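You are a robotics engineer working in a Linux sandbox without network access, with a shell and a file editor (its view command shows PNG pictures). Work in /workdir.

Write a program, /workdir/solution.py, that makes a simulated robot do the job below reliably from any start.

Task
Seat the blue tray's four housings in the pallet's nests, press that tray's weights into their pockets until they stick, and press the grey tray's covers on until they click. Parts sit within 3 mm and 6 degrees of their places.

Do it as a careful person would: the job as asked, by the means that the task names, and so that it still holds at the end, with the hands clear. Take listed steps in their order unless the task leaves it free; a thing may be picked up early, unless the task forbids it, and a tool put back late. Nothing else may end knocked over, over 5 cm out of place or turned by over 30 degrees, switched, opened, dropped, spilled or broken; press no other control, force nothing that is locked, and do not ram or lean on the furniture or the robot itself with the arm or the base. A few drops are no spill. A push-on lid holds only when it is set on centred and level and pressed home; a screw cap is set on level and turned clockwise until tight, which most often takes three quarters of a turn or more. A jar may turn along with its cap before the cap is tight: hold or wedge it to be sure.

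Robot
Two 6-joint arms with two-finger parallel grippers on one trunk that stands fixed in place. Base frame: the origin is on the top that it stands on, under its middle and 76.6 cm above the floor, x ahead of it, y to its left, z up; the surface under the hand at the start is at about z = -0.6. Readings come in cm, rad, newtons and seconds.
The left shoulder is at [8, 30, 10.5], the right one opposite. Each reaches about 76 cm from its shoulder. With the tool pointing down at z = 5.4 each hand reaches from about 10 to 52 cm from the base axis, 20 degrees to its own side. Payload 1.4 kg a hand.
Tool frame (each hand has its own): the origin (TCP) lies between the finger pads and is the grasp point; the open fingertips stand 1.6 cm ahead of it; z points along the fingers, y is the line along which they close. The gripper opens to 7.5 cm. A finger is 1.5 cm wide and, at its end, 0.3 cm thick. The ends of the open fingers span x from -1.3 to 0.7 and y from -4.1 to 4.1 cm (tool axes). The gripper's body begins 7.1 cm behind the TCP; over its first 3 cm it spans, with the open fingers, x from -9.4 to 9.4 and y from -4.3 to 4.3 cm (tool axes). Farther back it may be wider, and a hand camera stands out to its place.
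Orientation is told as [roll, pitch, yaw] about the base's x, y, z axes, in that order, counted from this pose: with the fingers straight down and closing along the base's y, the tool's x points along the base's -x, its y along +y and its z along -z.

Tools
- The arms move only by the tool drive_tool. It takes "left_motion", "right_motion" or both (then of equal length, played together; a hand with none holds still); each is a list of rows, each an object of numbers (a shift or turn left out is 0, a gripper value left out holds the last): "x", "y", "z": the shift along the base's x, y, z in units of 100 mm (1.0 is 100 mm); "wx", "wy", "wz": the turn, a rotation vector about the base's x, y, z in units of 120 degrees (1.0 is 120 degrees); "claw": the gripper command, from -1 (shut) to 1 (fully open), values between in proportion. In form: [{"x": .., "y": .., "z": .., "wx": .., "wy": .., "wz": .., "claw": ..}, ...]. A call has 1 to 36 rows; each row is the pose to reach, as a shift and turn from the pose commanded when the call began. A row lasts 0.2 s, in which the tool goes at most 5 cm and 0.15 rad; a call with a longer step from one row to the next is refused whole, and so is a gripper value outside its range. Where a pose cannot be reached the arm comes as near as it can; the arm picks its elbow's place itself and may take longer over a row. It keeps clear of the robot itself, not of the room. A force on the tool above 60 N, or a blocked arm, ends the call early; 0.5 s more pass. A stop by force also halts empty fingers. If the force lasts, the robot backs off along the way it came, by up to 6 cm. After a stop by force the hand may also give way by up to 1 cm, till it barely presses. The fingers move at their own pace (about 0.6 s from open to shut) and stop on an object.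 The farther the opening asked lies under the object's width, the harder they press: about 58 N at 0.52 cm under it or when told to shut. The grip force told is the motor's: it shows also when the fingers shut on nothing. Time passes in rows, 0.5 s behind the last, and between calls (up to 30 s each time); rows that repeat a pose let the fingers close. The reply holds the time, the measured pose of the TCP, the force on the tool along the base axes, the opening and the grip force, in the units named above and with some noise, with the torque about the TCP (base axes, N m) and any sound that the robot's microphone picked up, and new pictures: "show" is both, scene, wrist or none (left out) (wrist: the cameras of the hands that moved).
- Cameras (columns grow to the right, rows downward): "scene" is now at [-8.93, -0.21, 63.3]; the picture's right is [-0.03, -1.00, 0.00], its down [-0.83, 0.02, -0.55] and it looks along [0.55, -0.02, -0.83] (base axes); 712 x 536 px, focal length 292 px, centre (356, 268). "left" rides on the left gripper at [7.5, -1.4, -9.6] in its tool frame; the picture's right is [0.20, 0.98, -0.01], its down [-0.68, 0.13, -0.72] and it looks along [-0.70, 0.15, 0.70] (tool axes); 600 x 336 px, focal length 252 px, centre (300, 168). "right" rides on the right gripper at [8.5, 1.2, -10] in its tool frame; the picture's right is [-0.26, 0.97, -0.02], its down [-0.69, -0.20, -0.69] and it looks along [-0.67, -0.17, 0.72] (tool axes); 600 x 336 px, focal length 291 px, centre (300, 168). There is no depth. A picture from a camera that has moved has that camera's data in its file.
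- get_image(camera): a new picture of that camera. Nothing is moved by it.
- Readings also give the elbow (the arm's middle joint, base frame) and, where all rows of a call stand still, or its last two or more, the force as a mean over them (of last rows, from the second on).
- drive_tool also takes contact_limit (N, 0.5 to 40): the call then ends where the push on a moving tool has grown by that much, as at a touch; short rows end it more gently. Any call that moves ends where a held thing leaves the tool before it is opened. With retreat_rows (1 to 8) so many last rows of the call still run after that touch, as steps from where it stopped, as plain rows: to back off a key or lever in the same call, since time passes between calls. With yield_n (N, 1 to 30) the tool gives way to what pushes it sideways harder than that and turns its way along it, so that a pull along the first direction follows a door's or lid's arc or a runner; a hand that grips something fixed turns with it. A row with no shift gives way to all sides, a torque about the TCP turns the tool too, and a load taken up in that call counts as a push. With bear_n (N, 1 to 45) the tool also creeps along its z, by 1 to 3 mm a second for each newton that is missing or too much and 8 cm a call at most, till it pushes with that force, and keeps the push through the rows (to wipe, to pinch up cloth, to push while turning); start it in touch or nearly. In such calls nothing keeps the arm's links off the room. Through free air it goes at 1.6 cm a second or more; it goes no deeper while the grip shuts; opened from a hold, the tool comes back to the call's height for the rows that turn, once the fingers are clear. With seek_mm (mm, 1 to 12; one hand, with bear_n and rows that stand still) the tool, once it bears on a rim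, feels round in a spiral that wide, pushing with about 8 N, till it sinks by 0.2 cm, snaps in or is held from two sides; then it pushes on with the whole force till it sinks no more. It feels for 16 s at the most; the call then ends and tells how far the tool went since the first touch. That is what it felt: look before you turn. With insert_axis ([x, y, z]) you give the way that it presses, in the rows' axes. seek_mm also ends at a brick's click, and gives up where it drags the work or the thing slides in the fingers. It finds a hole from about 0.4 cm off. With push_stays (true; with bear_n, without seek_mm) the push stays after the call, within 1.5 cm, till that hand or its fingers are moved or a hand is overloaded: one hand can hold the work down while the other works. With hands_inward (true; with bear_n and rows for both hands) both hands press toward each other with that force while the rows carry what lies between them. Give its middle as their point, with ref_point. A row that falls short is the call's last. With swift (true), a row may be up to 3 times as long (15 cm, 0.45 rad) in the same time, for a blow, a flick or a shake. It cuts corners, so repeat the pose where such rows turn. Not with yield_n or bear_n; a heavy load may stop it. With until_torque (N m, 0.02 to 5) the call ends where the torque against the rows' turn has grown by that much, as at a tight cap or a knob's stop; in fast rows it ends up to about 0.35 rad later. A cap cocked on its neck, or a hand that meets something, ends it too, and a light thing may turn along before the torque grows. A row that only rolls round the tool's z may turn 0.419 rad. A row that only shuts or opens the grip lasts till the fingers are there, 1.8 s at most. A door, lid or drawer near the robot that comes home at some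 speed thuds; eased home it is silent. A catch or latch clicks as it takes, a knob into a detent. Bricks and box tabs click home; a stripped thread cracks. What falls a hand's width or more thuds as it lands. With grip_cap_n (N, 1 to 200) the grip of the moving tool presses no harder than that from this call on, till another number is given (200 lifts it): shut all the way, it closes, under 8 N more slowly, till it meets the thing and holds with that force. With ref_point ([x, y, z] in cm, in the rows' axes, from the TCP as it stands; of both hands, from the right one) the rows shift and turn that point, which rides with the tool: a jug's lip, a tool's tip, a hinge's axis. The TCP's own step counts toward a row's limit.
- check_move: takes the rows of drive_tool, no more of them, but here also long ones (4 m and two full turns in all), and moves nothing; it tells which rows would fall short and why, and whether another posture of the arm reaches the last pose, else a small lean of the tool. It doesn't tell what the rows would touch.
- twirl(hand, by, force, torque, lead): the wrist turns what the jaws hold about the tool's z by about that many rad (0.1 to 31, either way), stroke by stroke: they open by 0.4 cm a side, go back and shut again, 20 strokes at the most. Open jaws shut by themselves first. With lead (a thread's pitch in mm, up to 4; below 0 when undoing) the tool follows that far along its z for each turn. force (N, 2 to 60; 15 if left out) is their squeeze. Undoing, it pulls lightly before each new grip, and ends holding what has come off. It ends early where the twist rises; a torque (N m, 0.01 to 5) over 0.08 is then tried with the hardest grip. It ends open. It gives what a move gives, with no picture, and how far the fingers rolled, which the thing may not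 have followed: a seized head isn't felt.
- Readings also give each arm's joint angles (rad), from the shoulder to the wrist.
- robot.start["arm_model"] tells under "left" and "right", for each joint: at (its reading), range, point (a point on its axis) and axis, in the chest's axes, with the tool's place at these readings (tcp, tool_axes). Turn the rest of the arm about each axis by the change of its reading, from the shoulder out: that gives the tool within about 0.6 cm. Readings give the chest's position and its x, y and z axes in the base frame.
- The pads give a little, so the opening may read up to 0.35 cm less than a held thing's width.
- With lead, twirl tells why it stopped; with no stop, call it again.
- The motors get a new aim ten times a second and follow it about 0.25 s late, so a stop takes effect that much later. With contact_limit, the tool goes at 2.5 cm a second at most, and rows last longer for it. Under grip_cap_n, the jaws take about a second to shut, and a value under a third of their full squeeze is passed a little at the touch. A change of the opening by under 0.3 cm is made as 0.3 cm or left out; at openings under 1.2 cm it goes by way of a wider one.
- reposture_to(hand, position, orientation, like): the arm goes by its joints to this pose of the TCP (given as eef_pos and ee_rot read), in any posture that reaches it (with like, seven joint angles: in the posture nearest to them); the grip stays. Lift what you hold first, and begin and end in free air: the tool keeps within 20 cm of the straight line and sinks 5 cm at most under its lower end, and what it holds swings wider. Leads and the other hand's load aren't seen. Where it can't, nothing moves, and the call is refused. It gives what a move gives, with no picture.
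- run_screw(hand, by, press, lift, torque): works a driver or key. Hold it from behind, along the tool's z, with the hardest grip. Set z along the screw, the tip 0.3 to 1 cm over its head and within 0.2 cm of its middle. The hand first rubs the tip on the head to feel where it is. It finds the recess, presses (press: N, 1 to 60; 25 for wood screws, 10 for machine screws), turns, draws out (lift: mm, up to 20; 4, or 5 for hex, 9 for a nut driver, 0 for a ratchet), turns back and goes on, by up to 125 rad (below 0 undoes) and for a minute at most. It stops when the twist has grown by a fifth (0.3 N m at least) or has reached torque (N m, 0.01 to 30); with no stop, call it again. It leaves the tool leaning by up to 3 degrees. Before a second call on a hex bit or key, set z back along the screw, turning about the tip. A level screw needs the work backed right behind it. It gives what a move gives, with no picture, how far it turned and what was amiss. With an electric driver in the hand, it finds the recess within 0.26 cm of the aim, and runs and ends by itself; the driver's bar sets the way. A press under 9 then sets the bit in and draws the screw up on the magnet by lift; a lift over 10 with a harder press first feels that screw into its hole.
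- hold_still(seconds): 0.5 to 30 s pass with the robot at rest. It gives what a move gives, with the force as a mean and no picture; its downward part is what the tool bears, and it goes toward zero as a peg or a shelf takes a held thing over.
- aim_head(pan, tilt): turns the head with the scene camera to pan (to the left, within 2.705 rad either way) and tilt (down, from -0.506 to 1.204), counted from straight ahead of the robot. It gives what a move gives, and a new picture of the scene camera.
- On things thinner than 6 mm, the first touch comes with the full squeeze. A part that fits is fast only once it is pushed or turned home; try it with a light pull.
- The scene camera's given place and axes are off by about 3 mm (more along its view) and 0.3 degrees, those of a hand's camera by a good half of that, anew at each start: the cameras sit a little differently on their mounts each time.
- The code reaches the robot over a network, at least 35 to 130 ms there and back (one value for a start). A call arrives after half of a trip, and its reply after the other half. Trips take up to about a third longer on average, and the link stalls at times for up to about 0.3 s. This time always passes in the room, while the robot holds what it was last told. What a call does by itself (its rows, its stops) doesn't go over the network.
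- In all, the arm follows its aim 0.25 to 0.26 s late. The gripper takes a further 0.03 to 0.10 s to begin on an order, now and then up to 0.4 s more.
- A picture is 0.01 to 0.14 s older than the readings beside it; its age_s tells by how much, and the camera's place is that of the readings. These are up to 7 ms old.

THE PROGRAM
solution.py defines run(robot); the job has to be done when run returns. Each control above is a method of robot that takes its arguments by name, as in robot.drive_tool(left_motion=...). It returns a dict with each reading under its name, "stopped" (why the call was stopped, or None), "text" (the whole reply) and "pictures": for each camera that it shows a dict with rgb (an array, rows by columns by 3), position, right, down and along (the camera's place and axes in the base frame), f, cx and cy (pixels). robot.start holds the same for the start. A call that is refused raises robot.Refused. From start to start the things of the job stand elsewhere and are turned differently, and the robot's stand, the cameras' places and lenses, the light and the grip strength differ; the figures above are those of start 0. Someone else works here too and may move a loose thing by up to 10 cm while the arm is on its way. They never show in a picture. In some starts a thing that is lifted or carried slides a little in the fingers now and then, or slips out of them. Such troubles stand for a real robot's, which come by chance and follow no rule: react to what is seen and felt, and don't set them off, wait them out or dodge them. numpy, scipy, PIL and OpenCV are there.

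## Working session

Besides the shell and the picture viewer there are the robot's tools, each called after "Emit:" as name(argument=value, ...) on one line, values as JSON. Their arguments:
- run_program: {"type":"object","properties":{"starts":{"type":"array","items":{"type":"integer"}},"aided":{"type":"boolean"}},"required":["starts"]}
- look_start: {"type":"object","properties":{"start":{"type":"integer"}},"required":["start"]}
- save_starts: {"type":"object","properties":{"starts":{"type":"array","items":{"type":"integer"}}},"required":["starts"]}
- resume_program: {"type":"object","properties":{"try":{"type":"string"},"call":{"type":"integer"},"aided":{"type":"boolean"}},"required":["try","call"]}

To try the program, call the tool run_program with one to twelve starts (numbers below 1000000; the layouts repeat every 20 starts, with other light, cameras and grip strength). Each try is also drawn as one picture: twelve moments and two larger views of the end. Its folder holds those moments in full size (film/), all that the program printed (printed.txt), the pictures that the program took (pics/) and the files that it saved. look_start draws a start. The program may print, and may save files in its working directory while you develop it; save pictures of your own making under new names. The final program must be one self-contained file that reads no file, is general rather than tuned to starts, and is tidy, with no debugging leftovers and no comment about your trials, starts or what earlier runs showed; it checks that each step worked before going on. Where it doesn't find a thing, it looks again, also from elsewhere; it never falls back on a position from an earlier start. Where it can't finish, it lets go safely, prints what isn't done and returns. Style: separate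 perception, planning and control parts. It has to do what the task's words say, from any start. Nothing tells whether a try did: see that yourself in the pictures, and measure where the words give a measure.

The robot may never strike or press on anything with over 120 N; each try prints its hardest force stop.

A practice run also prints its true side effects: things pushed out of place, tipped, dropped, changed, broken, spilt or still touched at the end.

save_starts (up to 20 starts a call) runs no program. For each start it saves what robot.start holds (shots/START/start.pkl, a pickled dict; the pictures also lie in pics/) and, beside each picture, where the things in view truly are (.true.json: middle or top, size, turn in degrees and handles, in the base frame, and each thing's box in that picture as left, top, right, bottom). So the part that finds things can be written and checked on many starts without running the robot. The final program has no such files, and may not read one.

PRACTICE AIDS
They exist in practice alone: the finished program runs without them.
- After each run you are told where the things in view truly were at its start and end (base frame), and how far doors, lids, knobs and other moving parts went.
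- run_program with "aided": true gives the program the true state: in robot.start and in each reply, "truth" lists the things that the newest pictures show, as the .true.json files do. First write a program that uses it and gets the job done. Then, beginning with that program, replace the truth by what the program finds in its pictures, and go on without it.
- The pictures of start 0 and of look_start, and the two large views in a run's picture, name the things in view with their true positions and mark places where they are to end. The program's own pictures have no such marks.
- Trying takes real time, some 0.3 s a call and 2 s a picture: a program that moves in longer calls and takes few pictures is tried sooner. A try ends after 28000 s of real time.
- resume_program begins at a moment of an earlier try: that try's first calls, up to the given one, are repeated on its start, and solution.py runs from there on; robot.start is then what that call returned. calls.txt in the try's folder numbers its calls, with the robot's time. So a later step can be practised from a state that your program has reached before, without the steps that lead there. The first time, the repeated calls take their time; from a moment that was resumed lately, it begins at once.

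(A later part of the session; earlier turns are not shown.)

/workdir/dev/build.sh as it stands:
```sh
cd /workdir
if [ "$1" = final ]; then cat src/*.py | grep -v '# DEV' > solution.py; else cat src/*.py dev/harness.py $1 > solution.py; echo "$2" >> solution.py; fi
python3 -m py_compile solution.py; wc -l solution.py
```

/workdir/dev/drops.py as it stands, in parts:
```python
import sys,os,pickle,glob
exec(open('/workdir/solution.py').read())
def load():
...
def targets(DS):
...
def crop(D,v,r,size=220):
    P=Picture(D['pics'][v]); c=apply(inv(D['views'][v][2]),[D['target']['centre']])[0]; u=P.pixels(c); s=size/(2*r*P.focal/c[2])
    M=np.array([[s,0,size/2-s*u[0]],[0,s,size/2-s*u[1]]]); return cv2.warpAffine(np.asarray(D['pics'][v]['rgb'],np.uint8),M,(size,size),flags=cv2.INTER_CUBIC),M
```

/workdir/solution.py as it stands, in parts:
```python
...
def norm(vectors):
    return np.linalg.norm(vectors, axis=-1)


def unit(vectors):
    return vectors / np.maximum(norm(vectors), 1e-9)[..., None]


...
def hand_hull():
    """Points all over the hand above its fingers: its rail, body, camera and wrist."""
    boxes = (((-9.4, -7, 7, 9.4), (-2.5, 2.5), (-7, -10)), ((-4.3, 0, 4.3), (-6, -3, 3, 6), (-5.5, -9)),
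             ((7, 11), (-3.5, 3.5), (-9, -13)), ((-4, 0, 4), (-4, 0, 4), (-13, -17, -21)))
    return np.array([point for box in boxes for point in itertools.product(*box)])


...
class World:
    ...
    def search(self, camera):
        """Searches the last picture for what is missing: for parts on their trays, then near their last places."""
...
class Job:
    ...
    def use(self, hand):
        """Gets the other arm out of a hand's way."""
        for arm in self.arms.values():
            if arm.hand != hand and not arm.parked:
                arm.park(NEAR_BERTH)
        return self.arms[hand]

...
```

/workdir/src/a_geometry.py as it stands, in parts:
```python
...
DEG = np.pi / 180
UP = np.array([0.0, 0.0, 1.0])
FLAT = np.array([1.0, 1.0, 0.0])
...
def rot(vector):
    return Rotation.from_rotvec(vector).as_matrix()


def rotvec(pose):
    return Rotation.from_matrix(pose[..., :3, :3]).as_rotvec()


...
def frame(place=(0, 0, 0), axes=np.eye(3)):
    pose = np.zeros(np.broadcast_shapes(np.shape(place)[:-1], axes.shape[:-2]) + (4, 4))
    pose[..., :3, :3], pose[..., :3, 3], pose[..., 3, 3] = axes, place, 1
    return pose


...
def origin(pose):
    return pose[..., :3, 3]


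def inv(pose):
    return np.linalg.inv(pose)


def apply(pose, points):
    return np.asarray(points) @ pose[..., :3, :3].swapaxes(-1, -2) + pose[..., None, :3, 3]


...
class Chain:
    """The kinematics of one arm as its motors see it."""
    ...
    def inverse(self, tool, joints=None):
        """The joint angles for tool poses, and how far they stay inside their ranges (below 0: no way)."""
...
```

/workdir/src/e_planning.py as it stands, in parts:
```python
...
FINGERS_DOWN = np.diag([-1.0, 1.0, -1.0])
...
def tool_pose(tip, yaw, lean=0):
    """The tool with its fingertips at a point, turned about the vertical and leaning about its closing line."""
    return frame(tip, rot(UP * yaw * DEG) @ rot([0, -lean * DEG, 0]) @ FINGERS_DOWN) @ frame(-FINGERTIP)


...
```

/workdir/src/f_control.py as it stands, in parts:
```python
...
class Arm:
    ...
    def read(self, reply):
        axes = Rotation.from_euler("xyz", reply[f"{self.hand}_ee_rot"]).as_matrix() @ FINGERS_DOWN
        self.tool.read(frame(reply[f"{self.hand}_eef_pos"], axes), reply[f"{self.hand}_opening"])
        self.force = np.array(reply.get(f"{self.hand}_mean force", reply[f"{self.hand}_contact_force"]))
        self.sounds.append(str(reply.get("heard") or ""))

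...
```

View /workdir/v/a.png

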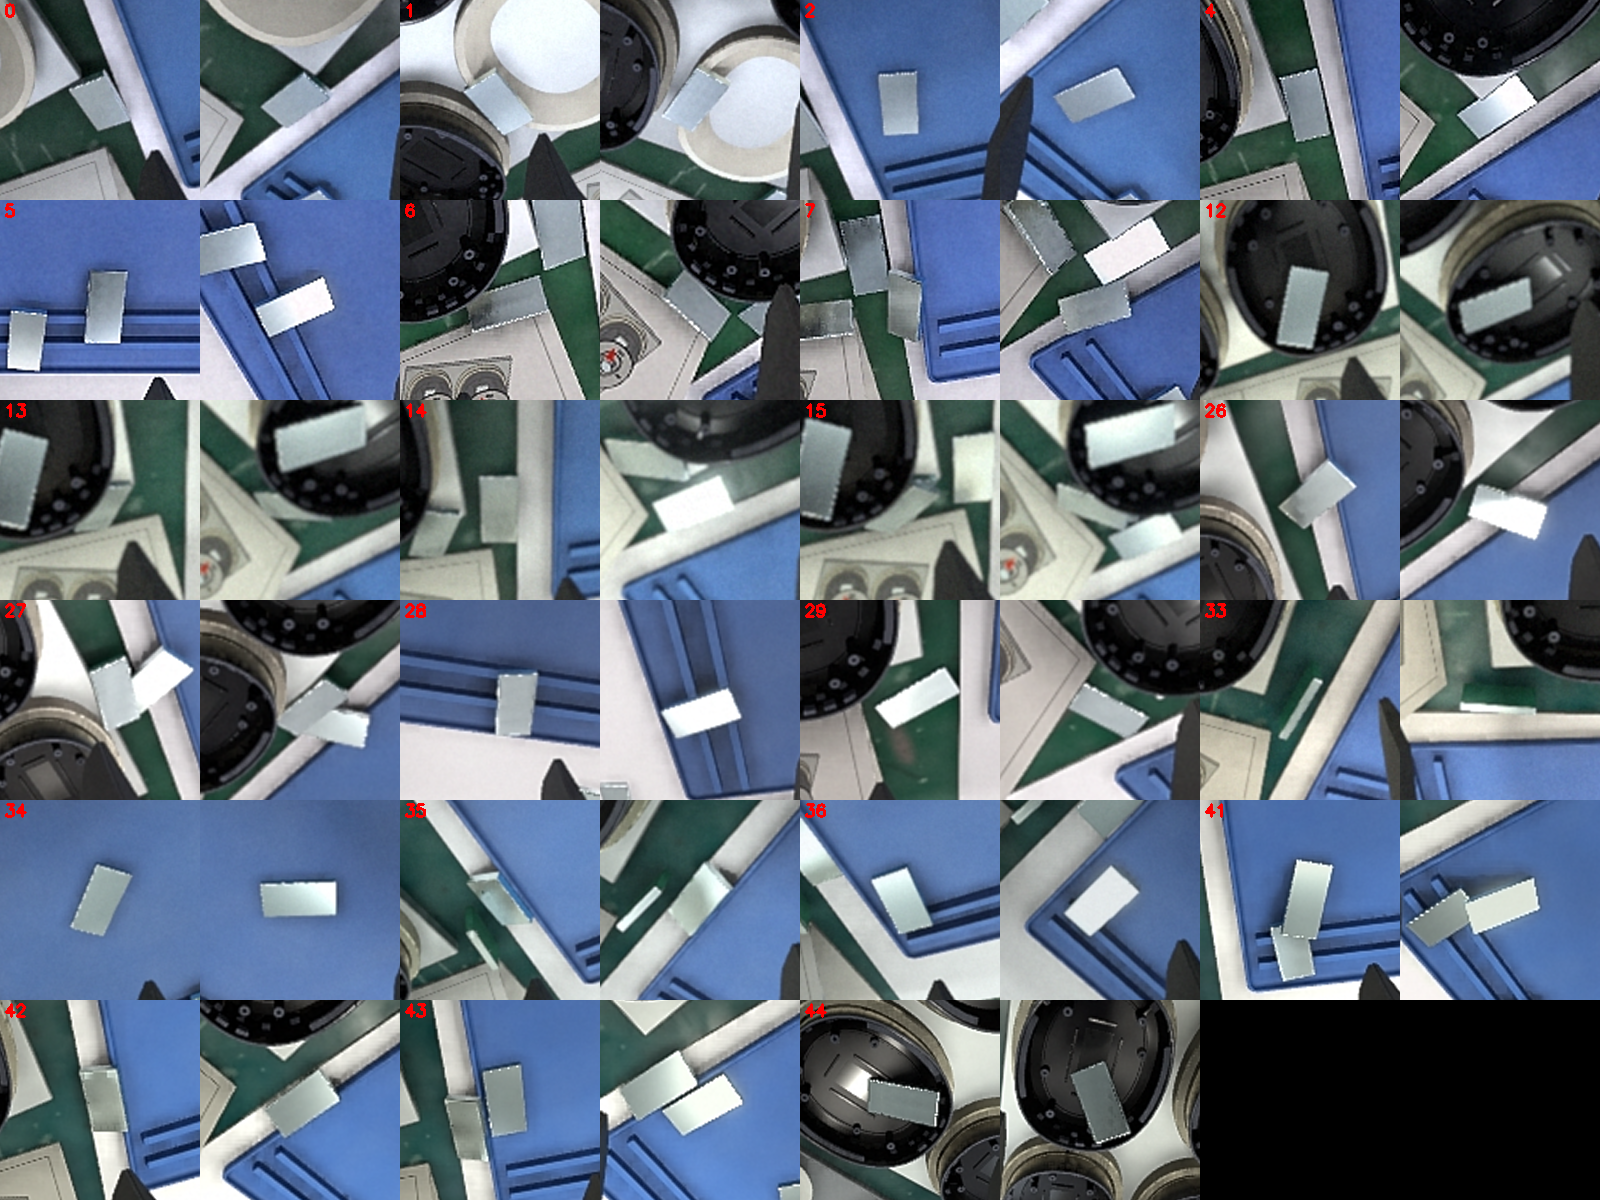

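```bash
cd /workdir && export OMP_NUM_THREADS=1; grep -n "robot's body" runs/*/out.txt | cut -c1-330; python3 - <<'E'
exec(open('/workdir/dev/drops.py').read())
DS=targets(load()); tiles=[]
for i,D in enumerate(DS):
    if D['shape']!='weight':
        im=np.hstack([crop(D,v,10,200)[0] for v in (0,3)]); cv2.putText(im,str(i),(4,16),0,.55,(255,0,0),2); tiles.append(im)
while len(tiles)%4: tiles.append(0*im)
cv2.imwrite('v/a.png',np.vstack([np.hstack(tiles[i:i+4]) for i in range(0,len(tiles),4)])[...,::-1])
L=pickle.load(open('runs/017_start11/log.pkl','rb'))
ch=Chain(L[0][2],'right'); print(ch.points, ch.low, ch.high)
for n in (176,178,186,204):
    r=L[n][2]; print(n,r['right_eef_pos'],r['right_ee_rot'],r['right_joint angles'],r['right_elbow'],r['right_contact_force'],r['right_torque'])
    T=frame(r['right_eef_pos'],Rotation.from_euler('xyz',r['right_ee_rot']).as_matrix()@FINGERS_DOWN); print('cam',apply(T,[[8.5,1.2,-10],[9.4,0,-7.1]]))
E
```

```text
runs/017_start11/out.txt:261:  #178 t298 pick.settle.steer r4 [ 19.56 -30.18   5.68] e [-0.34 -0.32  2.15] F [16  3 20] o 3.2 right hand out of reach, approached as far as the arm can: row 2 (row 2: the arm would meet the robot's body; short by 0.7 cm and 0.0 rad)
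runs/017_start11/out.txt:309:  #214 t356 g.pick.travel r6 [ 20.53 -29.89   6.06] e [ 0.69 -0.1  -0.24] F [ 6 -3  6] o 3.2 right hand out of reach, approached as far as the arm can: row 4 (row 4: the arm would meet the robot's body; short by 0.3 cm and 0.087 rad)
runs/017_start11/out.txt:312:  #216 t357 pick.settle.steer r4 [ 20.53 -29.91   6.06] e [ 0.65 -0.2   2.53] F [ 6 -3  6] o 3.2 right hand out of reach, approached as far as the arm can: row 1 (row 1: the arm would meet the robot's body; short by 0.8 cm and 0.052 rad)
runs/017_start11/out.txt:313:  #217 t358 pick.settle.steer r5 [ 20.53 -29.91   6.06] e [ 0.65 -0.2   2.53] F [ 5 -2  6] o 3.2 right hand out of reach, approached as far as the arm can: row 1 (row 1: the arm would meet the robot's body; short by 0.8 cm and 0.035 rad)
runs/017_start11/out.txt:314:  #218 t359 pick.settle.steer r5 [ 20.53 -29.91   6.06] e [ 0.65 -0.2   2.53] F [ 5 -2  7] o 3.2 right hand out of reach, approached as far as the arm can: row 1 (row 1: the arm would meet the robot's body; short by 0.8 cm and 0.035 rad)
runs/017_start11/out.txt:315:  #219 t360 pick.settle.steer r5 [ 20.53 -29.91   6.06] e [ 0.65 -0.2   2.53] F [ 5 -4  7] o 3.2 right hand out of reach, approached as far as the arm can: row 1 (row 1: the arm would meet the robot's body; short by 0.8 cm and 0.035 rad)
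runs/017_start11/out.txt:316:  #220 t361 pick.settle.steer r5 [ 20.53 -29.91   6.06] e [ 0.65 -0.2   2.53] F [ 5 -3  7] o 3.2 right hand out of reach, approached as far as the arm can: row 1 (row 1: the arm would meet the robot's body; short by 0.8 cm and 0.035 rad)
runs/017_start11/out.txt:317:  #221 t362 pick.settle.steer r5 [ 20.53 -29.91   6.06] e [ 0.65 -0.19  2.53] F [ 5 -3  6] o 3.2 right hand out of reach, approached as far as the arm can: row 1 (row 1: the arm would meet the robot's body; short by 0.7 cm and 0.035 rad)
runs/017_start11/out.txt:318:  #222 t362 pick.settle.steer r5 [ 20.53 -29.91   6.06] e [ 0.65 -0.19  2.53] F [ 5 -3  7] o 3.2 right hand out of reach, approached as far as the arm can: row 1 (row 1: the arm would meet the robot's body; short by 0.8 cm and 0.035 rad)
runs/017_start11/out.txt:321:  #224 t364 pick.settle.steer r5 [ 20.53 -29.91   6.06] e [ 0.65 -0.2   2.53] F [ 6 -2  7] o 3.2 right hand out of reach, approached as far as the arm can: row 1 (row 1: the arm would meet the robot's body; short by 0.8 cm and 0.035 rad)
runs/017_start11/out.txt:322:  #225 t364 pick.settle.steer r5 [ 20.53 -29.91   6.06] e [ 0.65 -0.2   2.53] F [ 5 -3  6] o 3.2 right hand out of reach, approached as far as the arm can: row 1 (row 1: the arm would meet the robot's body; short by 0.8 cm and 0.035 rad)
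runs/017_start11/out.txt:323:  #226 t365 pick.settle.steer r5 [ 20.53 -29.91   6.06] e [ 0.65 -0.2   2.53] F [ 5 -3  6] o 3.2 right hand out of reach, approached as far as the arm can: row 1 (row 1: the arm would meet the robot's body; short by 0.8 cm and 0.035 rad)
runs/017_start11/out.txt:324:  #227 t366 pick.settle.steer r5 [ 20.53 -29.91   6.06] e [ 0.65 -0.19  2.53] F [ 5 -3  6] o 3.2 right hand out of reach, approached as far as the arm can: row 1 (row 1: the arm would meet the robot's body; short by 0.8 cm and 0.035 rad)
runs/017_start11/out.txt:325:  #228 t367 pick.settle.steer r5 [ 20.53 -29.91   6.06] e [ 0.65 -0.19  2.53] F [ 6 -3  6] o 3.2 right hand out of reach, approached as far as the arm can: row 1 (row 1: the arm would meet the robot's body; short by 0.8 cm and 0.035 rad)
runs/017_start11/out.txt:326:  #229 t368 pick.settle.steer r5 [ 20.53 -29.91   6.06] e [ 0.65 -0.19  2.53] F [ 6 -4  6] o 3.2 right hand out of reach, approached as far as the arm can: row 1 (row 1: the arm would meet the robot's body; short by 0.8 cm and 0.035 rad)
runs/017_start11/out.txt:327:  #230 t368 pick.settle.steer r5 [ 20.53 -29.91   6.06] e [ 0.65 -0.19  2.53] F [ 5 -3  6] o 3.2 right hand out of reach, approached as far as the arm can: row 1 (row 1: the arm would meet the robot's body; short by 0.8 cm and 0.035 rad)
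runs/017_start11/out.txt:328:  #231 t369 close_on.settle.steer r6 [ 20.53 -29.91   6.06] e [ 0.65 -0.2   3.88] F [ 5 -3  6] o 3.2 right hand out of reach, approached as far as the arm can: row 1 (row 1: the arm would meet the robot's body; short by 0.9 cm and 0.035 rad)
runs/017_start11/out.txt:329:  #232 t370 close_on.settle.steer r6 [ 20.53 -29.91   6.06] e [ 0.65 -0.2   3.88] F [ 6 -4  6] o 3.2 right hand out of reach, approached as far as the arm can: row 1 (row 1: the arm would meet the robot's body; short by 0.9 cm and 0.035 rad)
runs/017_start11/out.txt:330:  #233 t371 close_on.settle.steer r6 [ 20.53 -29.91   6.06] e [ 0.65 -0.2   3.88] F [ 6 -3  6] o 3.2 right hand out of reach, approached as far as the arm can: row 1 (row 1: the arm would meet the robot's body; short by 0.9 cm and 0.035 rad)
runs/017_start11/out.txt:331:  #234 t372 close_on.settle.steer r6 [ 20.53 -29.91   6.06] e [ 0.65 -0.2   3.88] F [ 5 -3  6] o 3.2 right hand out of reach, approached as far as the arm can: row 1 (row 1: the arm would meet the robot's body; short by 0.9 cm and 0.035 rad)
runs/017_start11/out.txt:332:  #235 t373 close_on.settle.steer r6 [ 20.53 -29.91   6.06] e [ 0.65 -0.2   3.88] F [ 6 -3  6] o 3.2 right hand out of reach, approached as far as the arm can: row 1 (row 1: the arm would meet the robot's body; short by 0.9 cm and 0.035 rad)
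runs/017_start11/out.txt:333:  #236 t373 close_on.settle.steer r6 [ 20.53 -29.91   6.06] e [ 0.65 -0.2   3.88] F [ 6 -3  6] o 3.2 right hand out of reach, approached as far as the arm can: row 1 (row 1: the arm would meet the robot's body; short by 0.9 cm and 0.035 rad)
runs/017_start11/out.txt:334:  #237 t374 close_on.settle.steer r6 [ 20.53 -29.91   6.06] e [ 0.65 -0.2   3.88] F [ 6 -3  8] o 3.2 right hand out of reach, approached as far as the arm can: row 1 (row 1: the arm would meet the robot's body; short by 0.9 cm and 0.035 rad)
runs/017_start11/out.txt:337:  #240 t378 close_on.settle.steer r6 [ 20.54 -30.02   6.03] e [ 0.67 -0.31  3.98] F [ 4 -2  6] o 3.2 right hand out of reach, approached as far as the arm can: row 1 (row 1: the arm would meet the robot's body; short by 0.9 cm and 0.035 rad)
runs/017_start11/out.txt:338:  #241 t379 close_on.settle.steer r6 [ 20.54 -30.02   6.03] e [ 0.67 -0.31  3.98] F [ 4 -3  6] o 3.2 right hand out of reach, approached as far as the arm can: row 1 (row 1: the arm would meet the robot's body; short by 0.9 cm and 0.035 rad)
runs/017_start11/out.txt:339:  #242 t380 close_on.settle.steer r6 [ 20.54 -30.02   6.03] e [ 0.67 -0.31  3.98] F [ 5 -2  6] o 3.2 right hand out of reach, approached as far as the arm can: row 1 (row 1: the arm would meet the robot's body; short by 0.9 cm and 0.035 rad)
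runs/017_start11/out.txt:340:  #243 t380 close_on.settle.steer r6 [ 20.54 -30.02   6.03] e [ 0.67 -0.31  3.98] F [ 4 -3  6] o 3.2 right hand out of reach, approached as far as the arm can: row 1 (row 1: the arm would meet the robot's body; short by 0.9 cm and 0.035 rad)
runs/017_start11/out.txt:341:  #244 t381 close_on.settle.steer r6 [ 20.54 -30.02   6.03] e [ 0.67 -0.31  3.98] F [ 5 -2  7] o 3.2 right hand out of reach, approached as far as the arm can: row 1 (row 1: the arm would meet the robot's body; short by 0.9 cm and 0.035 rad)
runs/017_start11/out.txt:342:  #245 t382 close_on.settle.steer r6 [ 20.54 -30.02   6.03] e [ 0.67 -0.31  3.98] F [ 6 -3  7] o 3.2 right hand out of reach, approached as far as the arm can: row 1 (row 1: the arm would meet the robot's body; short by 0.9 cm and 0.035 rad)
runs/017_start11/out.txt:343:  #246 t383 close_on.settle.steer r6 [ 20.54 -30.02   6.03] e [ 0.67 -0.31  3.98] F [ 4 -2  5] o 3.2 right hand out of reach, approached as far as the arm can: row 1 (row 1: the arm would meet the robot's body; short by 0.9 cm and 0.035 rad)
runs/017_start11/out.txt:346:  #249 t386 close_on.settle.steer r6 [ 20.56 -30.02   6.07] e [ 0.69 -0.3   4.15] F [ 6 -2  6] o 3.2 right hand out of reach, approached as far as the arm can: row 1 (row 1: the arm would meet the robot's body; short by 0.9 cm and 0.035 rad)
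runs/017_start11/out.txt:347:  #250 t387 close_on.settle.steer r6 [ 20.56 -30.02   6.07] e [ 0.69 -0.3   4.15] F [ 5 -3  7] o 3.2 right hand out of reach, approached as far as the arm can: row 1 (row 1: the arm would meet the robot's body; short by 0.9 cm and 0.035 rad)
runs/017_start11/out.txt:348:  #251 t388 close_on.settle.steer r6 [ 20.56 -30.02   6.07] e [ 0.69 -0.3   4.15] F [ 5 -2  7] o 3.2 right hand out of reach, approached as far as the arm can: row 1 (row 1: the arm would meet the robot's body; short by 1.0 cm and 0.035 rad)
runs/017_start11/out.txt:349:  #252 t389 close_on.settle.steer r6 [ 20.56 -30.02   6.07] e [ 0.69 -0.3   4.15] F [ 5 -2  7] o 3.2 right hand out of reach, approached as far as the arm can: row 1 (row 1: the arm would meet the robot's body; short by 0.9 cm and 0.035 rad)
runs/017_start11/out.txt:350:  #253 t390 close_on.settle.steer r6 [ 20.56 -30.02   6.07] e [ 0.69 -0.3   4.15] F [ 5 -3  7] o 3.2 right hand out of reach, approached as far as the arm can: row 1 (row 1: the arm would meet the robot's body; short by 0.9 cm and 0.035 rad)
runs/017_start11/out.txt:351:  #254 t391 close_on.settle.steer r6 [ 20.56 -30.02   6.07] e [ 0.7  -0.3   4.15] F [ 5 -2  6] o 3.2 right hand out of reach, approached as far as the arm can: row 1 (row 1: the arm would meet the robot's body; short by 0.9 cm and 0.035 rad)
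runs/017_start11/out.txt:352:  #255 t392 close_on.settle.steer r6 [ 20.56 -30.02   6.07] e [ 0.7  -0.3   4.15] F [ 5 -3  7] o 3.2 right hand out of reach, approached as far as the arm can: row 1 (row 1: the arm would meet the robot's body; short by 0.9 cm and 0.035 rad)
[[  6.01 -29.99   6.41]
 [  8.01 -29.98  10.5 ]
 [ 19.11 -29.93  34.46]
 [ 44.19 -29.81  37.17]
 [ 48.22 -29.79  29.81]
 [ 44.3  -29.78  26.24]] [-2.58 -1.54  0.03 -1.54  0.03 -2.06] [3.02 2.06 3.05 1.54 3.11 2.06]
176 [19.72, -30.17, 6.2] [0.03, 0.073, 0.491] [0.106, -0.262, 0.0, 2.321, 1.162, 1.571, -0.382] [1.2, -30.5, 35.99] [1.6, 0.1, 0.5] [-0.04, 0.03, -0.06]
cam [[ 12.47 -33.03  16.82]
 [ 12.01 -34.53  13.96]]
178 [19.56, -30.18, 5.68] [0.025, 0.089, 0.499] [0.119, -0.251, 0.0, 2.337, 1.147, 1.581, -0.379] [1.52, -30.51, 36.1] [15.9, 3.0, 20.0] [-0.88, 3.92, -0.25]
cam [[ 12.45 -32.97  16.42]
 [ 11.98 -34.51  13.59]]
186 [20.12, -30.09, 6.6] [0.019, 0.064, 0.499] [0.119, -0.264, 0.0, 2.302, 1.171, 1.578, -0.38] [1.21, -30.6, 36.01] [-1.1, -0.1, -1.1] [-0.04, -0.05, -0.03]
cam [[ 12.75 -32.96  17.14]
 [ 12.35 -34.48  14.29]]
204 [20.19, -29.65, 5.99] [0.021, 0.037, 0.499] [0.129, -0.279, 0.0, 2.332, 1.131, 1.564, -0.37] [0.78, -30.69, 35.91] [16.9, 4.3, 17.2] [-0.86, 3.8, -0.31]
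cam [[ 12.58 -32.67  16.32]
 [ 12.24 -34.15  13.43]]
```

View /workdir/v/a.png

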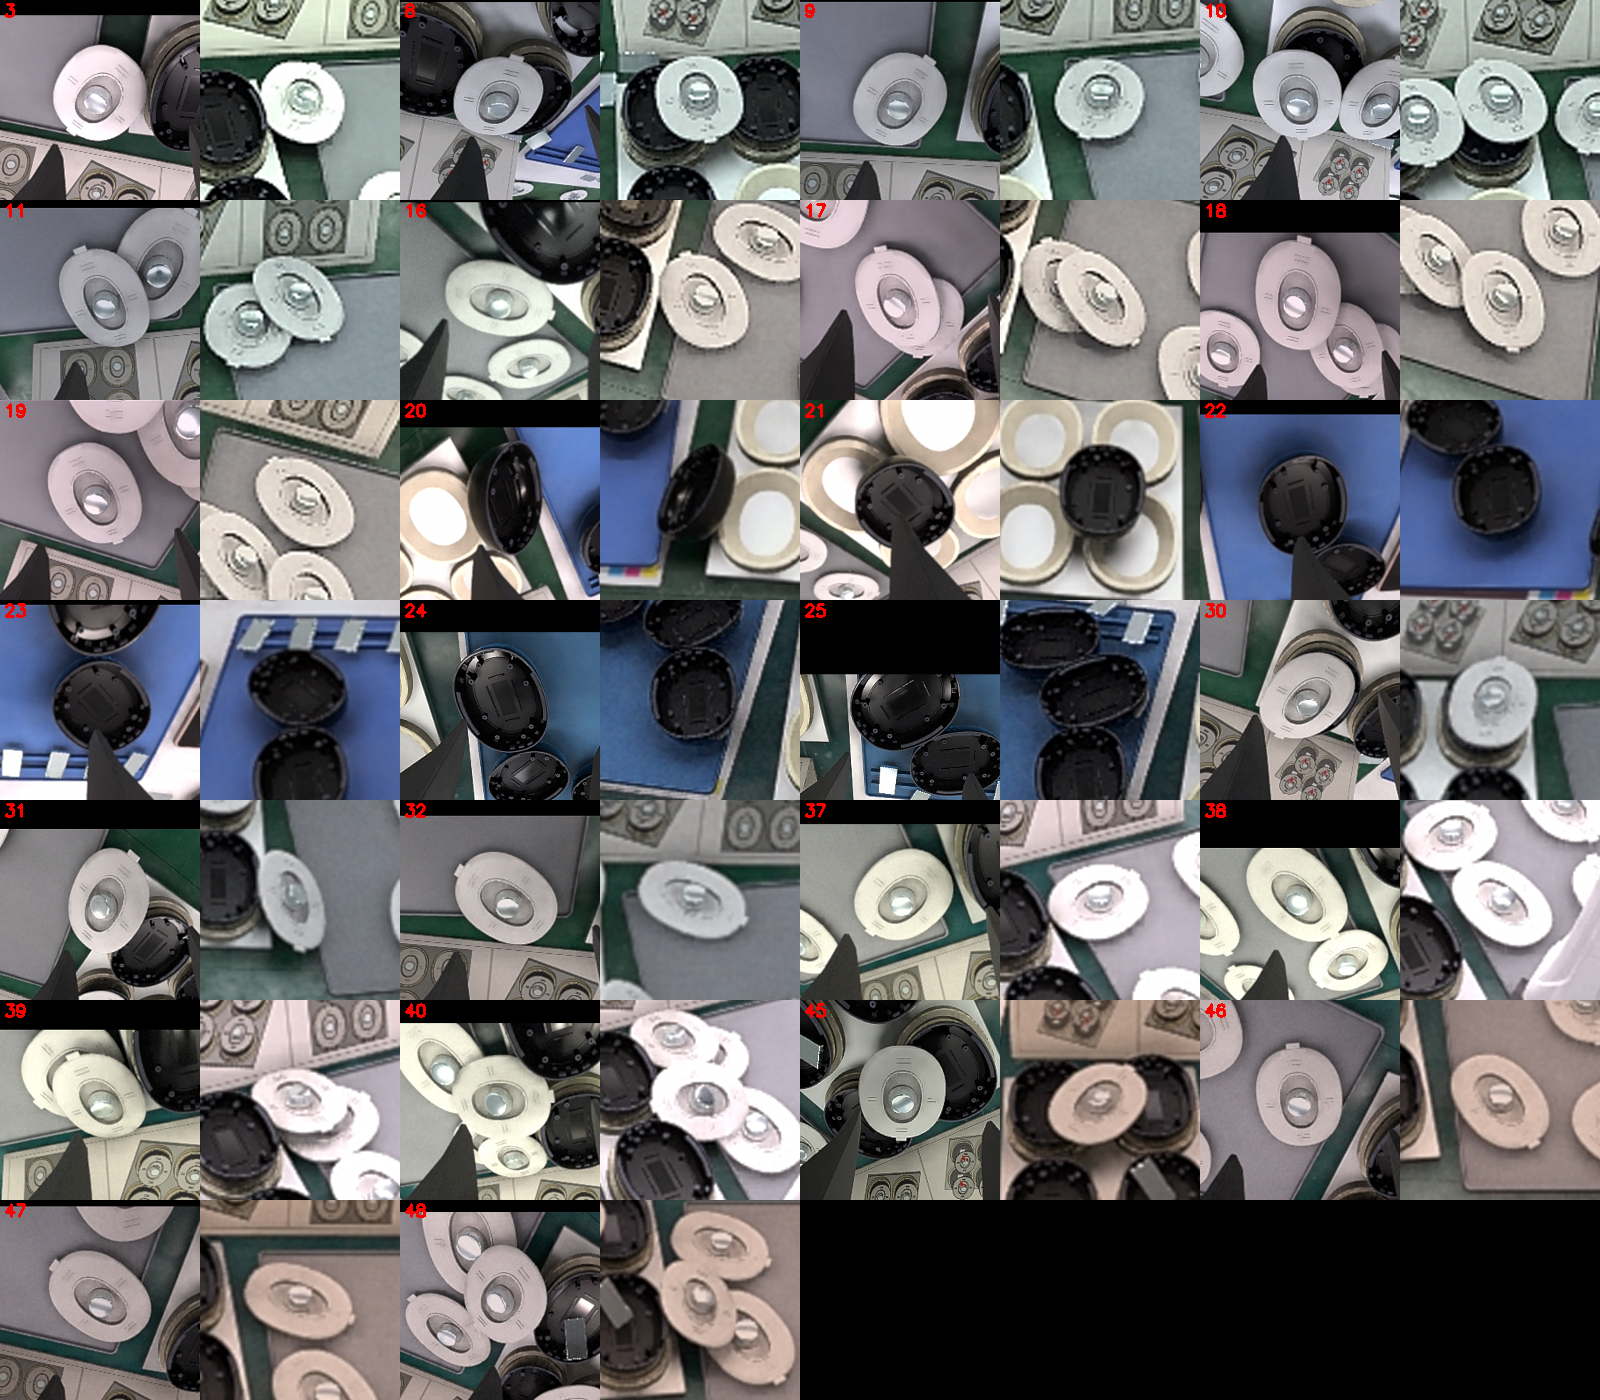

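View /workdir/runs/017_start11/film.png

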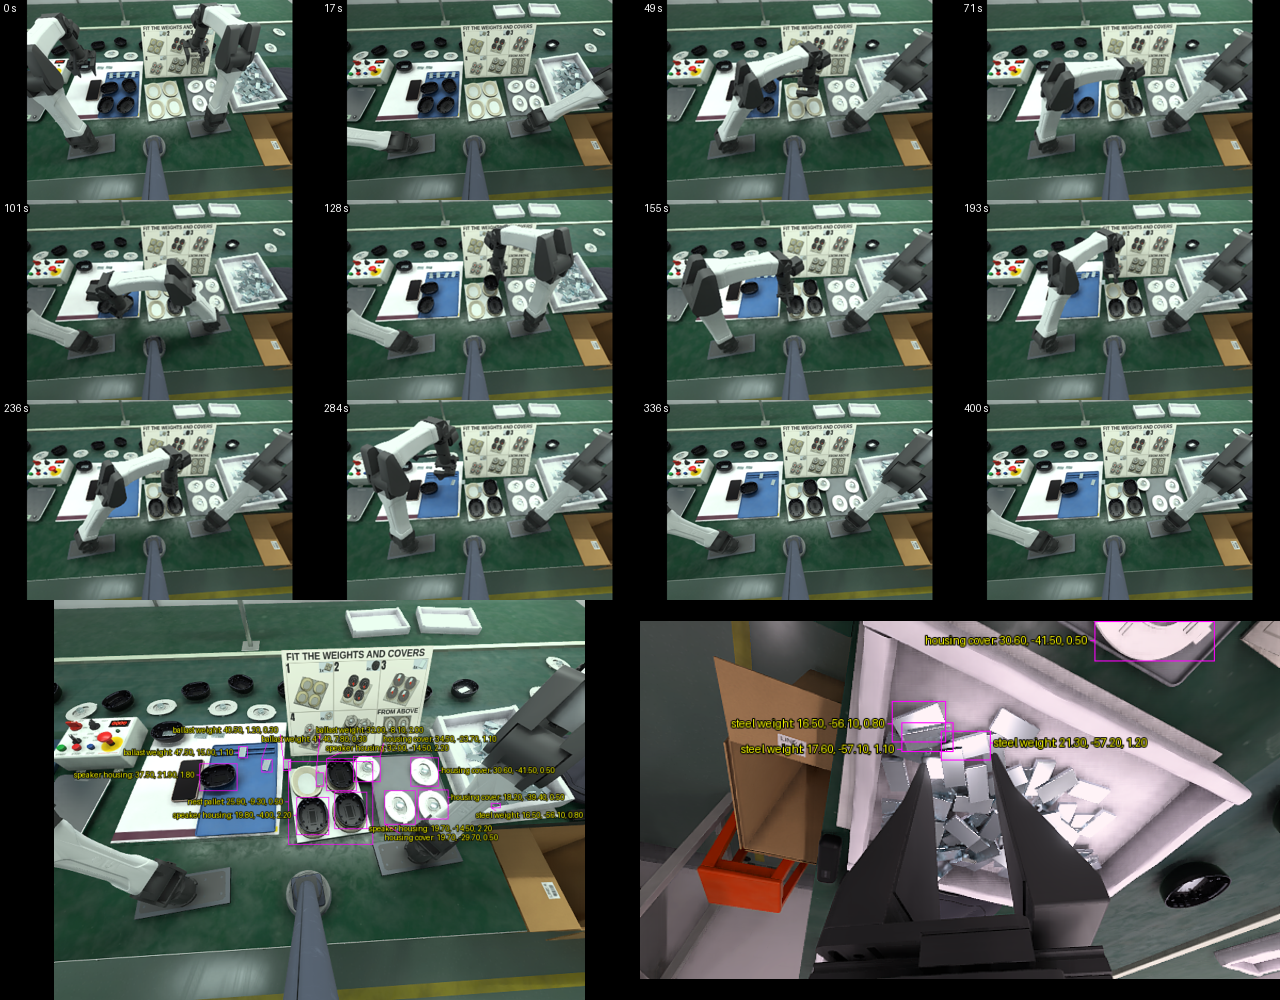

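```bash
cd /workdir && export OMP_NUM_THREADS=1; cat > dev/selfmap.py <<'E'

def run(robot):
    rng=np.random.default_rng(1); out=[]
    for hand in ('right','left'):
        ch=Chain(robot.start,hand); here=frame(robot.start[hand+'_eef_pos'],Rotation.from_euler('xyz',robot.start[hand+'_ee_rot']).as_matrix()@FINGERS_DOWN)
        n=0
        while n<260:
            r=rng.uniform(9,20); b=rng.uniform(-50,50); P=tool_pose(ch.points[0]*FLAT+rot(b*DEG*UP)@[r,0,rng.uniform(0,9)],b+rng.uniform(-110,110),rng.uniform(-24,24))
            q,m=ch.inverse(P)
            if m<.03: continue
            mv=np.r_[(origin(P)-origin(here))/10,rotvec(P@inv(here))/(120*DEG)]
            t=robot.check_move(**{hand+'_motion':[dict(zip(("x","y","z","wx","wy","wz"),mv.tolist()))]})['text']; out.append((hand,P,q,t)); n+=1
    _pk.dump((dict(robot.start),out),open('self.pkl','wb'))
E
sh dev/build.sh dev/selfmap.py
```

```text
1693 solution.py
```

Emit:
run_program(starts=[11], aided=true)

```text
start 11: the program ran to its end; ended at 57 s after 520 calls; force stops 0; side effects: none; picture: runs/018_start11/film.png
truly, at the start (base frame, cm): nest pallet middle [25.9, -9.3, 0.5], turned -90.0 degrees; speaker housing middle [24.2, 12.3, 1.8], turned -43.0 degrees; speaker housing middle [26.3, 23.1, 1.8], turned -15.0 degrees; speaker housing middle [37.2, 9.9, 1.8], turned -161.0 degrees; speaker housing middle [37.5, 21.7, 1.8], turned 92.0 degrees; ballast weight middle [47.3, 7.1, 1.1], turned 167.0 degrees; housing cover middle [31.8, -31.1, 0.5], turned -57.0 degrees; ballast weight middle [47.6, 11.6, 1.1], turned 159.0 degrees; housing cover middle [30.6, -41.5, 0.5], turned -16.0 degrees; ballast weight middle [48.4, 17.0, 1.1], turned 0.0 degrees; housing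 cover middle [19.7, -29.7, 0.5], turned 178.0 degrees; ballast weight middle [48.9, 21.6, 1.1], turned 179.0 degrees; housing cover middle [18.2, -39.4, 0.5], turned -11.0 degrees; mobile phone middle [39.8, 32.0, 0.1], turned -95.0 degrees; leaflet middle [51.5, -22.4, 12.5], turned -96.0 degrees; work board middle [41.5, 25.3, -0.6], turned -96.0 degrees
truly, at the end (base frame, cm): nest pallet middle [25.9, -9.3, 0.5], turned -90.0 degrees; speaker housing middle [24.2, 12.3, 1.8], turned -43.0 degrees; speaker housing middle [26.3, 23.1, 1.8], turned -15.0 degrees; speaker housing middle [37.2, 9.9, 1.8], turned -161.0 degrees; speaker housing middle [37.5, 21.7, 1.8], turned 92.0 degrees; ballast weight middle [47.3, 7.1, 1.1], turned 167.0 degrees; housing cover middle [31.8, -31.1, 0.5], turned -57.0 degrees; ballast weight middle [47.6, 11.6, 1.1], turned 159.0 degrees; housing cover middle [30.6, -41.5, 0.5], turned -16.0 degrees; ballast weight middle [48.4, 17.0, 1.1], turned 0.0 degrees; housing cover middle [19.7, -29.7, 0.5], turned 178.0 degrees; ballast weight middle [48.9, 21.6, 1.1], turned 179.0 degrees; housing cover middle [18.2, -39.4, 0.5], turned -11.0 degrees; mobile phone middle [39.8, 32.0, 0.1], turned -95.0 degrees; leaflet middle [51.5, -22.4, 12.5], turned -96.0 degrees; work board middle [41.5, 25.3, -0.6], turned -96.0 degrees
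```

```bash
cd /workdir && export OMP_NUM_THREADS=1; python3 - <<'E'
import pickle,re,collections
exec(open('/workdir/solution.py').read())
st,out=pickle.load(open('runs/018_start11/self.pkl','rb'))
print(collections.Counter(re.sub(r'-?[\d.]+','N',t)[:200] for _,_,_,t in out).most_common(8))
ch={h:Chain(st,h) for h in('left','right')}
bad=np.array(['meet' in t for *_,t in out]); print(bad.mean())
Q=np.array([q for _,_,q,_ in out])
def feats(h,P,q):
    c=ch[h]; pts=apply(P,hand_hull()); R=rot((q[0]-c.home[0])*c.axes[0]); sh=c.points[0]+R@(c.points[1]-c.points[0]); el=sh+R@rot((q[1]-c.home[1])*c.axes[1])@(c.points[2]-c.points[1])
    u=el-sh; t=np.clip((pts-sh)@u/(u@u),0,1); d=norm(pts-sh-t[:,None]*u)
    return norm((pts-c.points[0])*FLAT).min(), norm(pts-sh).min(), d.min(), norm((pts[:40]-c.points[0])*FLAT).min(), (norm((pts-c.points[0])*FLAT)+.4*np.maximum(pts[:,2]-13,0)).min()
F=np.array([feats(*o[:3]) for o in out])
for k in range(F.shape[1]): print(k,'bad max',np.sort(F[bad,k])[-5:],'good under it',(F[~bad,k]<F[bad,k].max()).sum(),'of',(~bad).sum())
L=pickle.load(open('runs/017_start11/log.pkl','rb'))
for n in (176,178,186,204,214):
    r=L[n][2]; T=frame(r['right_eef_pos'],Rotation.from_euler('xyz',r['right_ee_rot']).as_matrix()@FINGERS_DOWN); print(n,np.array(feats('right',T,ch['right'].inverse(T)[0])))
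import json,glob
for s in range(20):
    T=json.load(open(glob.glob(f'shots/{s}/pics/*scene*.true.json')[0])); T=T if isinstance(T,list) else T['things']
    def mind(n,y): return min([round(np.hypot(x['centre'][0]-6,x['centre'][1]-y),1) for x in T if x['name']==n and x['centre'][0]<55] or [0])
    print(s,mind('housing cover',-30),mind('speaker housing',30),mind('nest pallet',-30),end=' | ')
E
```

```text
[('every row is in reach', 377), ("left hand would fall short: row N (row N: the arm would meet the robot's body; short by N cm and N rad; no clear posture reaches the last pose from here; it does with the tool turned by [N, N, N] rad ", 55), ("right hand would fall short: row N (row N: the arm would meet the robot's body; short by N cm and N rad; no clear posture reaches the last pose from here; it does with the tool turned by [N, N, N] rad", 47), ("left hand would fall short: row N (row N: the arm would meet the robot's body; short by N cm and N rad; no clear posture reaches the last pose from here)", 21), ("right hand would fall short: row N (row N: the arm would meet the robot's body; short by N cm and N rad; no clear posture reaches the last pose from here)", 17), ("left hand would fall short: row N (row N: the arm would meet the robot's body; short by N cm and N rad; another posture of the arm reaches the last pose)", 2), ("right hand would fall short: row N (row N: the arm would meet the robot's body; short by N cm and N rad; another posture of the arm reaches the last pose)", 1)]
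0.275
0 bad max [6.36 6.61 6.9  6.98 8.48] good under it 217 of 377
1 bad max [5.11 5.12 5.66 5.82 6.78] good under it 157 of 377
2 bad max [4.86 5.08 5.1  5.23 6.78] good under it 203 of 377
3 bad max [6.36 6.61 6.9  6.98 8.48] good under it 199 of 377
4 bad max [6.36 6.61 6.9  7.04 8.48] good under it 187 of 377
176 [3.8  5.13 3.39 5.36 5.03]
178 [3.76 4.86 3.26 5.31 4.84]
186 [4.01 5.5  3.63 5.63 5.35]
204 [3.73 4.75 3.22 5.4  4.72]
214 [3.48 4.53 2.81 5.29 4.46]
0 18.3 19.7 37.7 | 1 16.2 23.3 37.3 | 2 16.0 19.7 41.0 | 3 16.2 25.7 23.0 | 4 18.5 21.4 33.3 | 5 21.9 24.9 42.7 | 6 21.4 21.9 37.8 | 7 18.7 25.1 45.1 | 8 22.0 23.0 46.7 | 9 23.8 20.0 46.2 | 10 19.2 28.0 35.4 | 11 13.7 21.4 28.7 | 12 22.8 17.9 39.5 | 13 19.0 20.9 45.8 | 14 21.2 24.9 43.6 | 15 25.6 19.7 45.2 | 16 21.3 19.0 43.6 | 17 17.8 19.1 41.0 | 18 20.9 14.8 36.8 | 19 17.7 25.0 32.3 | 
```

```bash
cd /workdir && export OMP_NUM_THREADS=1; python3 - <<'E'
import pickle,re,collections
from scipy.optimize import minimize
exec(open('/workdir/solution.py').read())
st,out=pickle.load(open('runs/018_start11/self.pkl','rb'))
ch={h:Chain(st,h) for h in('left','right')}
bad=np.array(['meet' in t for *_,t in out]); P=np.array([o[1] for o in out]); B=np.array([ch[o[0]].points[0]*FLAT for o in out])
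short=np.array([float(re.search(r'short by ([\d.]+)',t).group(1)) if 'meet' in t else 0 for *_,t in out])
def f(p,P=P,B=B):
    c=origin(P@frame((p[0],0,p[1]))); sh=B+p[2]*unit((origin(P)-B)*FLAT)+p[3]*UP
    return norm(c-sh)-p[4]
def loss(p): return np.logaddexp(0,f(p)*np.where(bad,1,-1)/.3).sum()
r=minimize(loss,[8.5,-10,2,10.5,8],method='Nelder-Mead',options=dict(maxiter=4000)); print(r.x,r.fun); d=f(r.x); print(np.sort(d[bad])[-12:],np.sort(d[~bad])[:12])
p0=[8.5,-10,2,10.5,0]; d=f(p0); print(np.sort(d[bad])[-22:],np.sort(d[~bad])[:12])
for i in np.argsort(-d*bad)[:10]:
    h,T,q,t=out[i]; print(h,origin(T)-B[i],q,short[i],d[i].round(1))
L=pickle.load(open('runs/017_start11/log.pkl','rb'))
for n in (176,178,186,204,214):
    x=L[n][2]; T=frame(x['right_eef_pos'],Rotation.from_euler('xyz',x['right_ee_rot']).as_matrix()@FINGERS_DOWN); print(n,f(r.x,T,B[0]),f(p0,T,B[0]))
E
```

```text
[-0.19 -6.58  4.49 10.06  8.57] 159.65573431263772
[0.75 0.79 0.89 1.04 1.11 1.2  1.42 1.47 1.48 1.6  2.02 3.38] [-2.67 -2.37 -2.13 -2.   -1.52 -1.4  -0.82 -0.82 -0.67 -0.58 -0.55 -0.48]
[14.48 14.48 14.48 14.63 14.71 15.11 15.14 15.28 15.43 15.44 15.47 15.5  15.61 15.71 15.8  16.02 16.05 16.43 16.51 16.55 17.26 17.8 ] [4.91 4.97 5.14 5.53 5.69 6.06 6.12 6.33 6.38 6.53 6.66 6.67]
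left [ 8.11 -9.52  5.91] [ 0.98 -0.51  2.45  1.35  1.89  2.01] 0.5 17.8
right [ 8.95 -6.82 10.39] [-1.22 -0.65  2.37  1.45  1.46  1.32] 0.8 17.3
right [11.92 -3.6   3.23] [-0.29 -0.55  2.57  1.18  1.32 -1.79] 1.1 16.6
left [11.96  4.28  5.27] [-0.05 -0.6   2.52  1.22  1.52 -1.59] 0.8 16.5
right [11.22  0.2   5.52] [-0.15 -0.56  2.49  1.37  1.22 -2.  ] 1.3 16.4
left [13.12 -1.07  4.15] [ 0.49 -0.56  2.57  1.14  1.62 -1.46] 0.6 16.0
left [9.45 3.45 8.55] [-0.46 -0.65  2.4   1.5   1.27 -1.93] 2.0 16.0
left [10.32 -8.36  4.03] [ 1.12 -0.54  2.57  1.12  1.65 -1.4 ] 0.5 15.8
left [ 9.99 -1.27  8.48] [-0.3  -0.73  2.45  1.42  1.58  1.47] 2.0 15.7
left [12.08  3.52  6.16] [-0.9  -0.55  2.52  1.23  1.38  1.25] 0.9 15.6
176 1.689434439222575 9.017459445460043
178 1.4811056820937534 8.714830061375608
186 2.102602046423213 9.38780317827373
204 1.8737944554756005 8.623919131541843
214 2.175262353210819 8.367638221006178
```

```bash
cd /workdir && export OMP_NUM_THREADS=1; python3 - <<'E'
import pickle,re,collections
import matplotlib; matplotlib.use('Agg')
E
python3 - <<'E'
import pickle,re
exec(open('/workdir/solution.py').read())
st,out=pickle.load(open('/workdir/runs/018_start11/self.pkl','rb'))
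ch={h:Chain(st,h) for h in('left','right')}
bad=np.array(['meet' in t for *_,t in out]); P=np.array([o[1] for o in out]); B=np.array([ch[o[0]].points[0]*FLAT for o in out]); Q=np.array([o[2] for o in out])
def d(p,P=P,B=B): return norm(origin(P@frame(p))-B-2*unit((origin(P)-B)*FLAT)-10.5*UP)
body=d((0,0,-8)); cam=d((8.5,0,-10))
im=np.full((500,1500,3),255,np.uint8)
for k,(X,Y,xr,yr) in enumerate(((body,Q[:,5],(5,20),(-2.2,2.2)),(Q[:,1],Q[:,2],(-1,.6),(1.7,2.9)),(body,cam,(5,20),(0,20)))):
    for x,y,b in zip(X,Y,bad): cv2.circle(im,(int(500*k+(x-xr[0])/(xr[1]-xr[0])*500),int(500-(y-yr[0])/(yr[1]-yr[0])*500)),3,(0,0,255) if b else (0,160,0),-1)
    cv2.line(im,(500*k,0),(500*k,500),0)
cv2.imwrite('/workdir/v/a.png',im); print(np.sort(body[bad])[-12:], np.sort(Q[bad,1])[-8:], np.sort(Q[bad,2])[:8])
L=pickle.load(open('/workdir/runs/017_start11/log.pkl','rb'))
for n in (176,178,186,204,214):
    x=L[n][2]; T=frame(x['right_eef_pos'],Rotation.from_euler('xyz',x['right_ee_rot']).as_matrix()@FINGERS_DOWN); print(n,d((0,0,-8),T,B[0]))
i=np.argsort(-body*bad)[:5]; print(Q[i],origin(P[i])-B[i])
E
```

```text
[11.87 11.94 11.99 12.02 12.12 12.18 12.31 12.43 12.47 12.49 12.84 13.74] [-0.19 -0.17 -0.17 -0.15 -0.15 -0.07 -0.06  0.03] [2.3  2.33 2.35 2.35 2.36 2.36 2.36 2.37]
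176 12.873686601739223
178 12.666910866064239
186 13.275216816502665
204 12.999261459727947
214 13.283918674623283
[[-0.67 -0.51  2.58  0.69  1.43 -0.34]
 [-0.5  -0.37  2.42  0.97  1.54 -0.26]
 [ 1.27 -0.38  2.56  1.02  1.72 -1.23]
 [ 0.05 -0.26  2.41  1.02  1.58 -0.36]
 [-0.81 -0.51  2.38  1.08  1.48 -0.42]] [[15.26 10.85  3.34]
 [13.44 -8.01  4.67]
 [10.1  10.53  2.82]
 [14.13  1.04  3.69]
 [10.03 11.04  7.56]]Traceback (most recent call last):
  File "<stdin>", line 2, in <module>
ModuleNotFoundError: No module named 'matplotlib'
```

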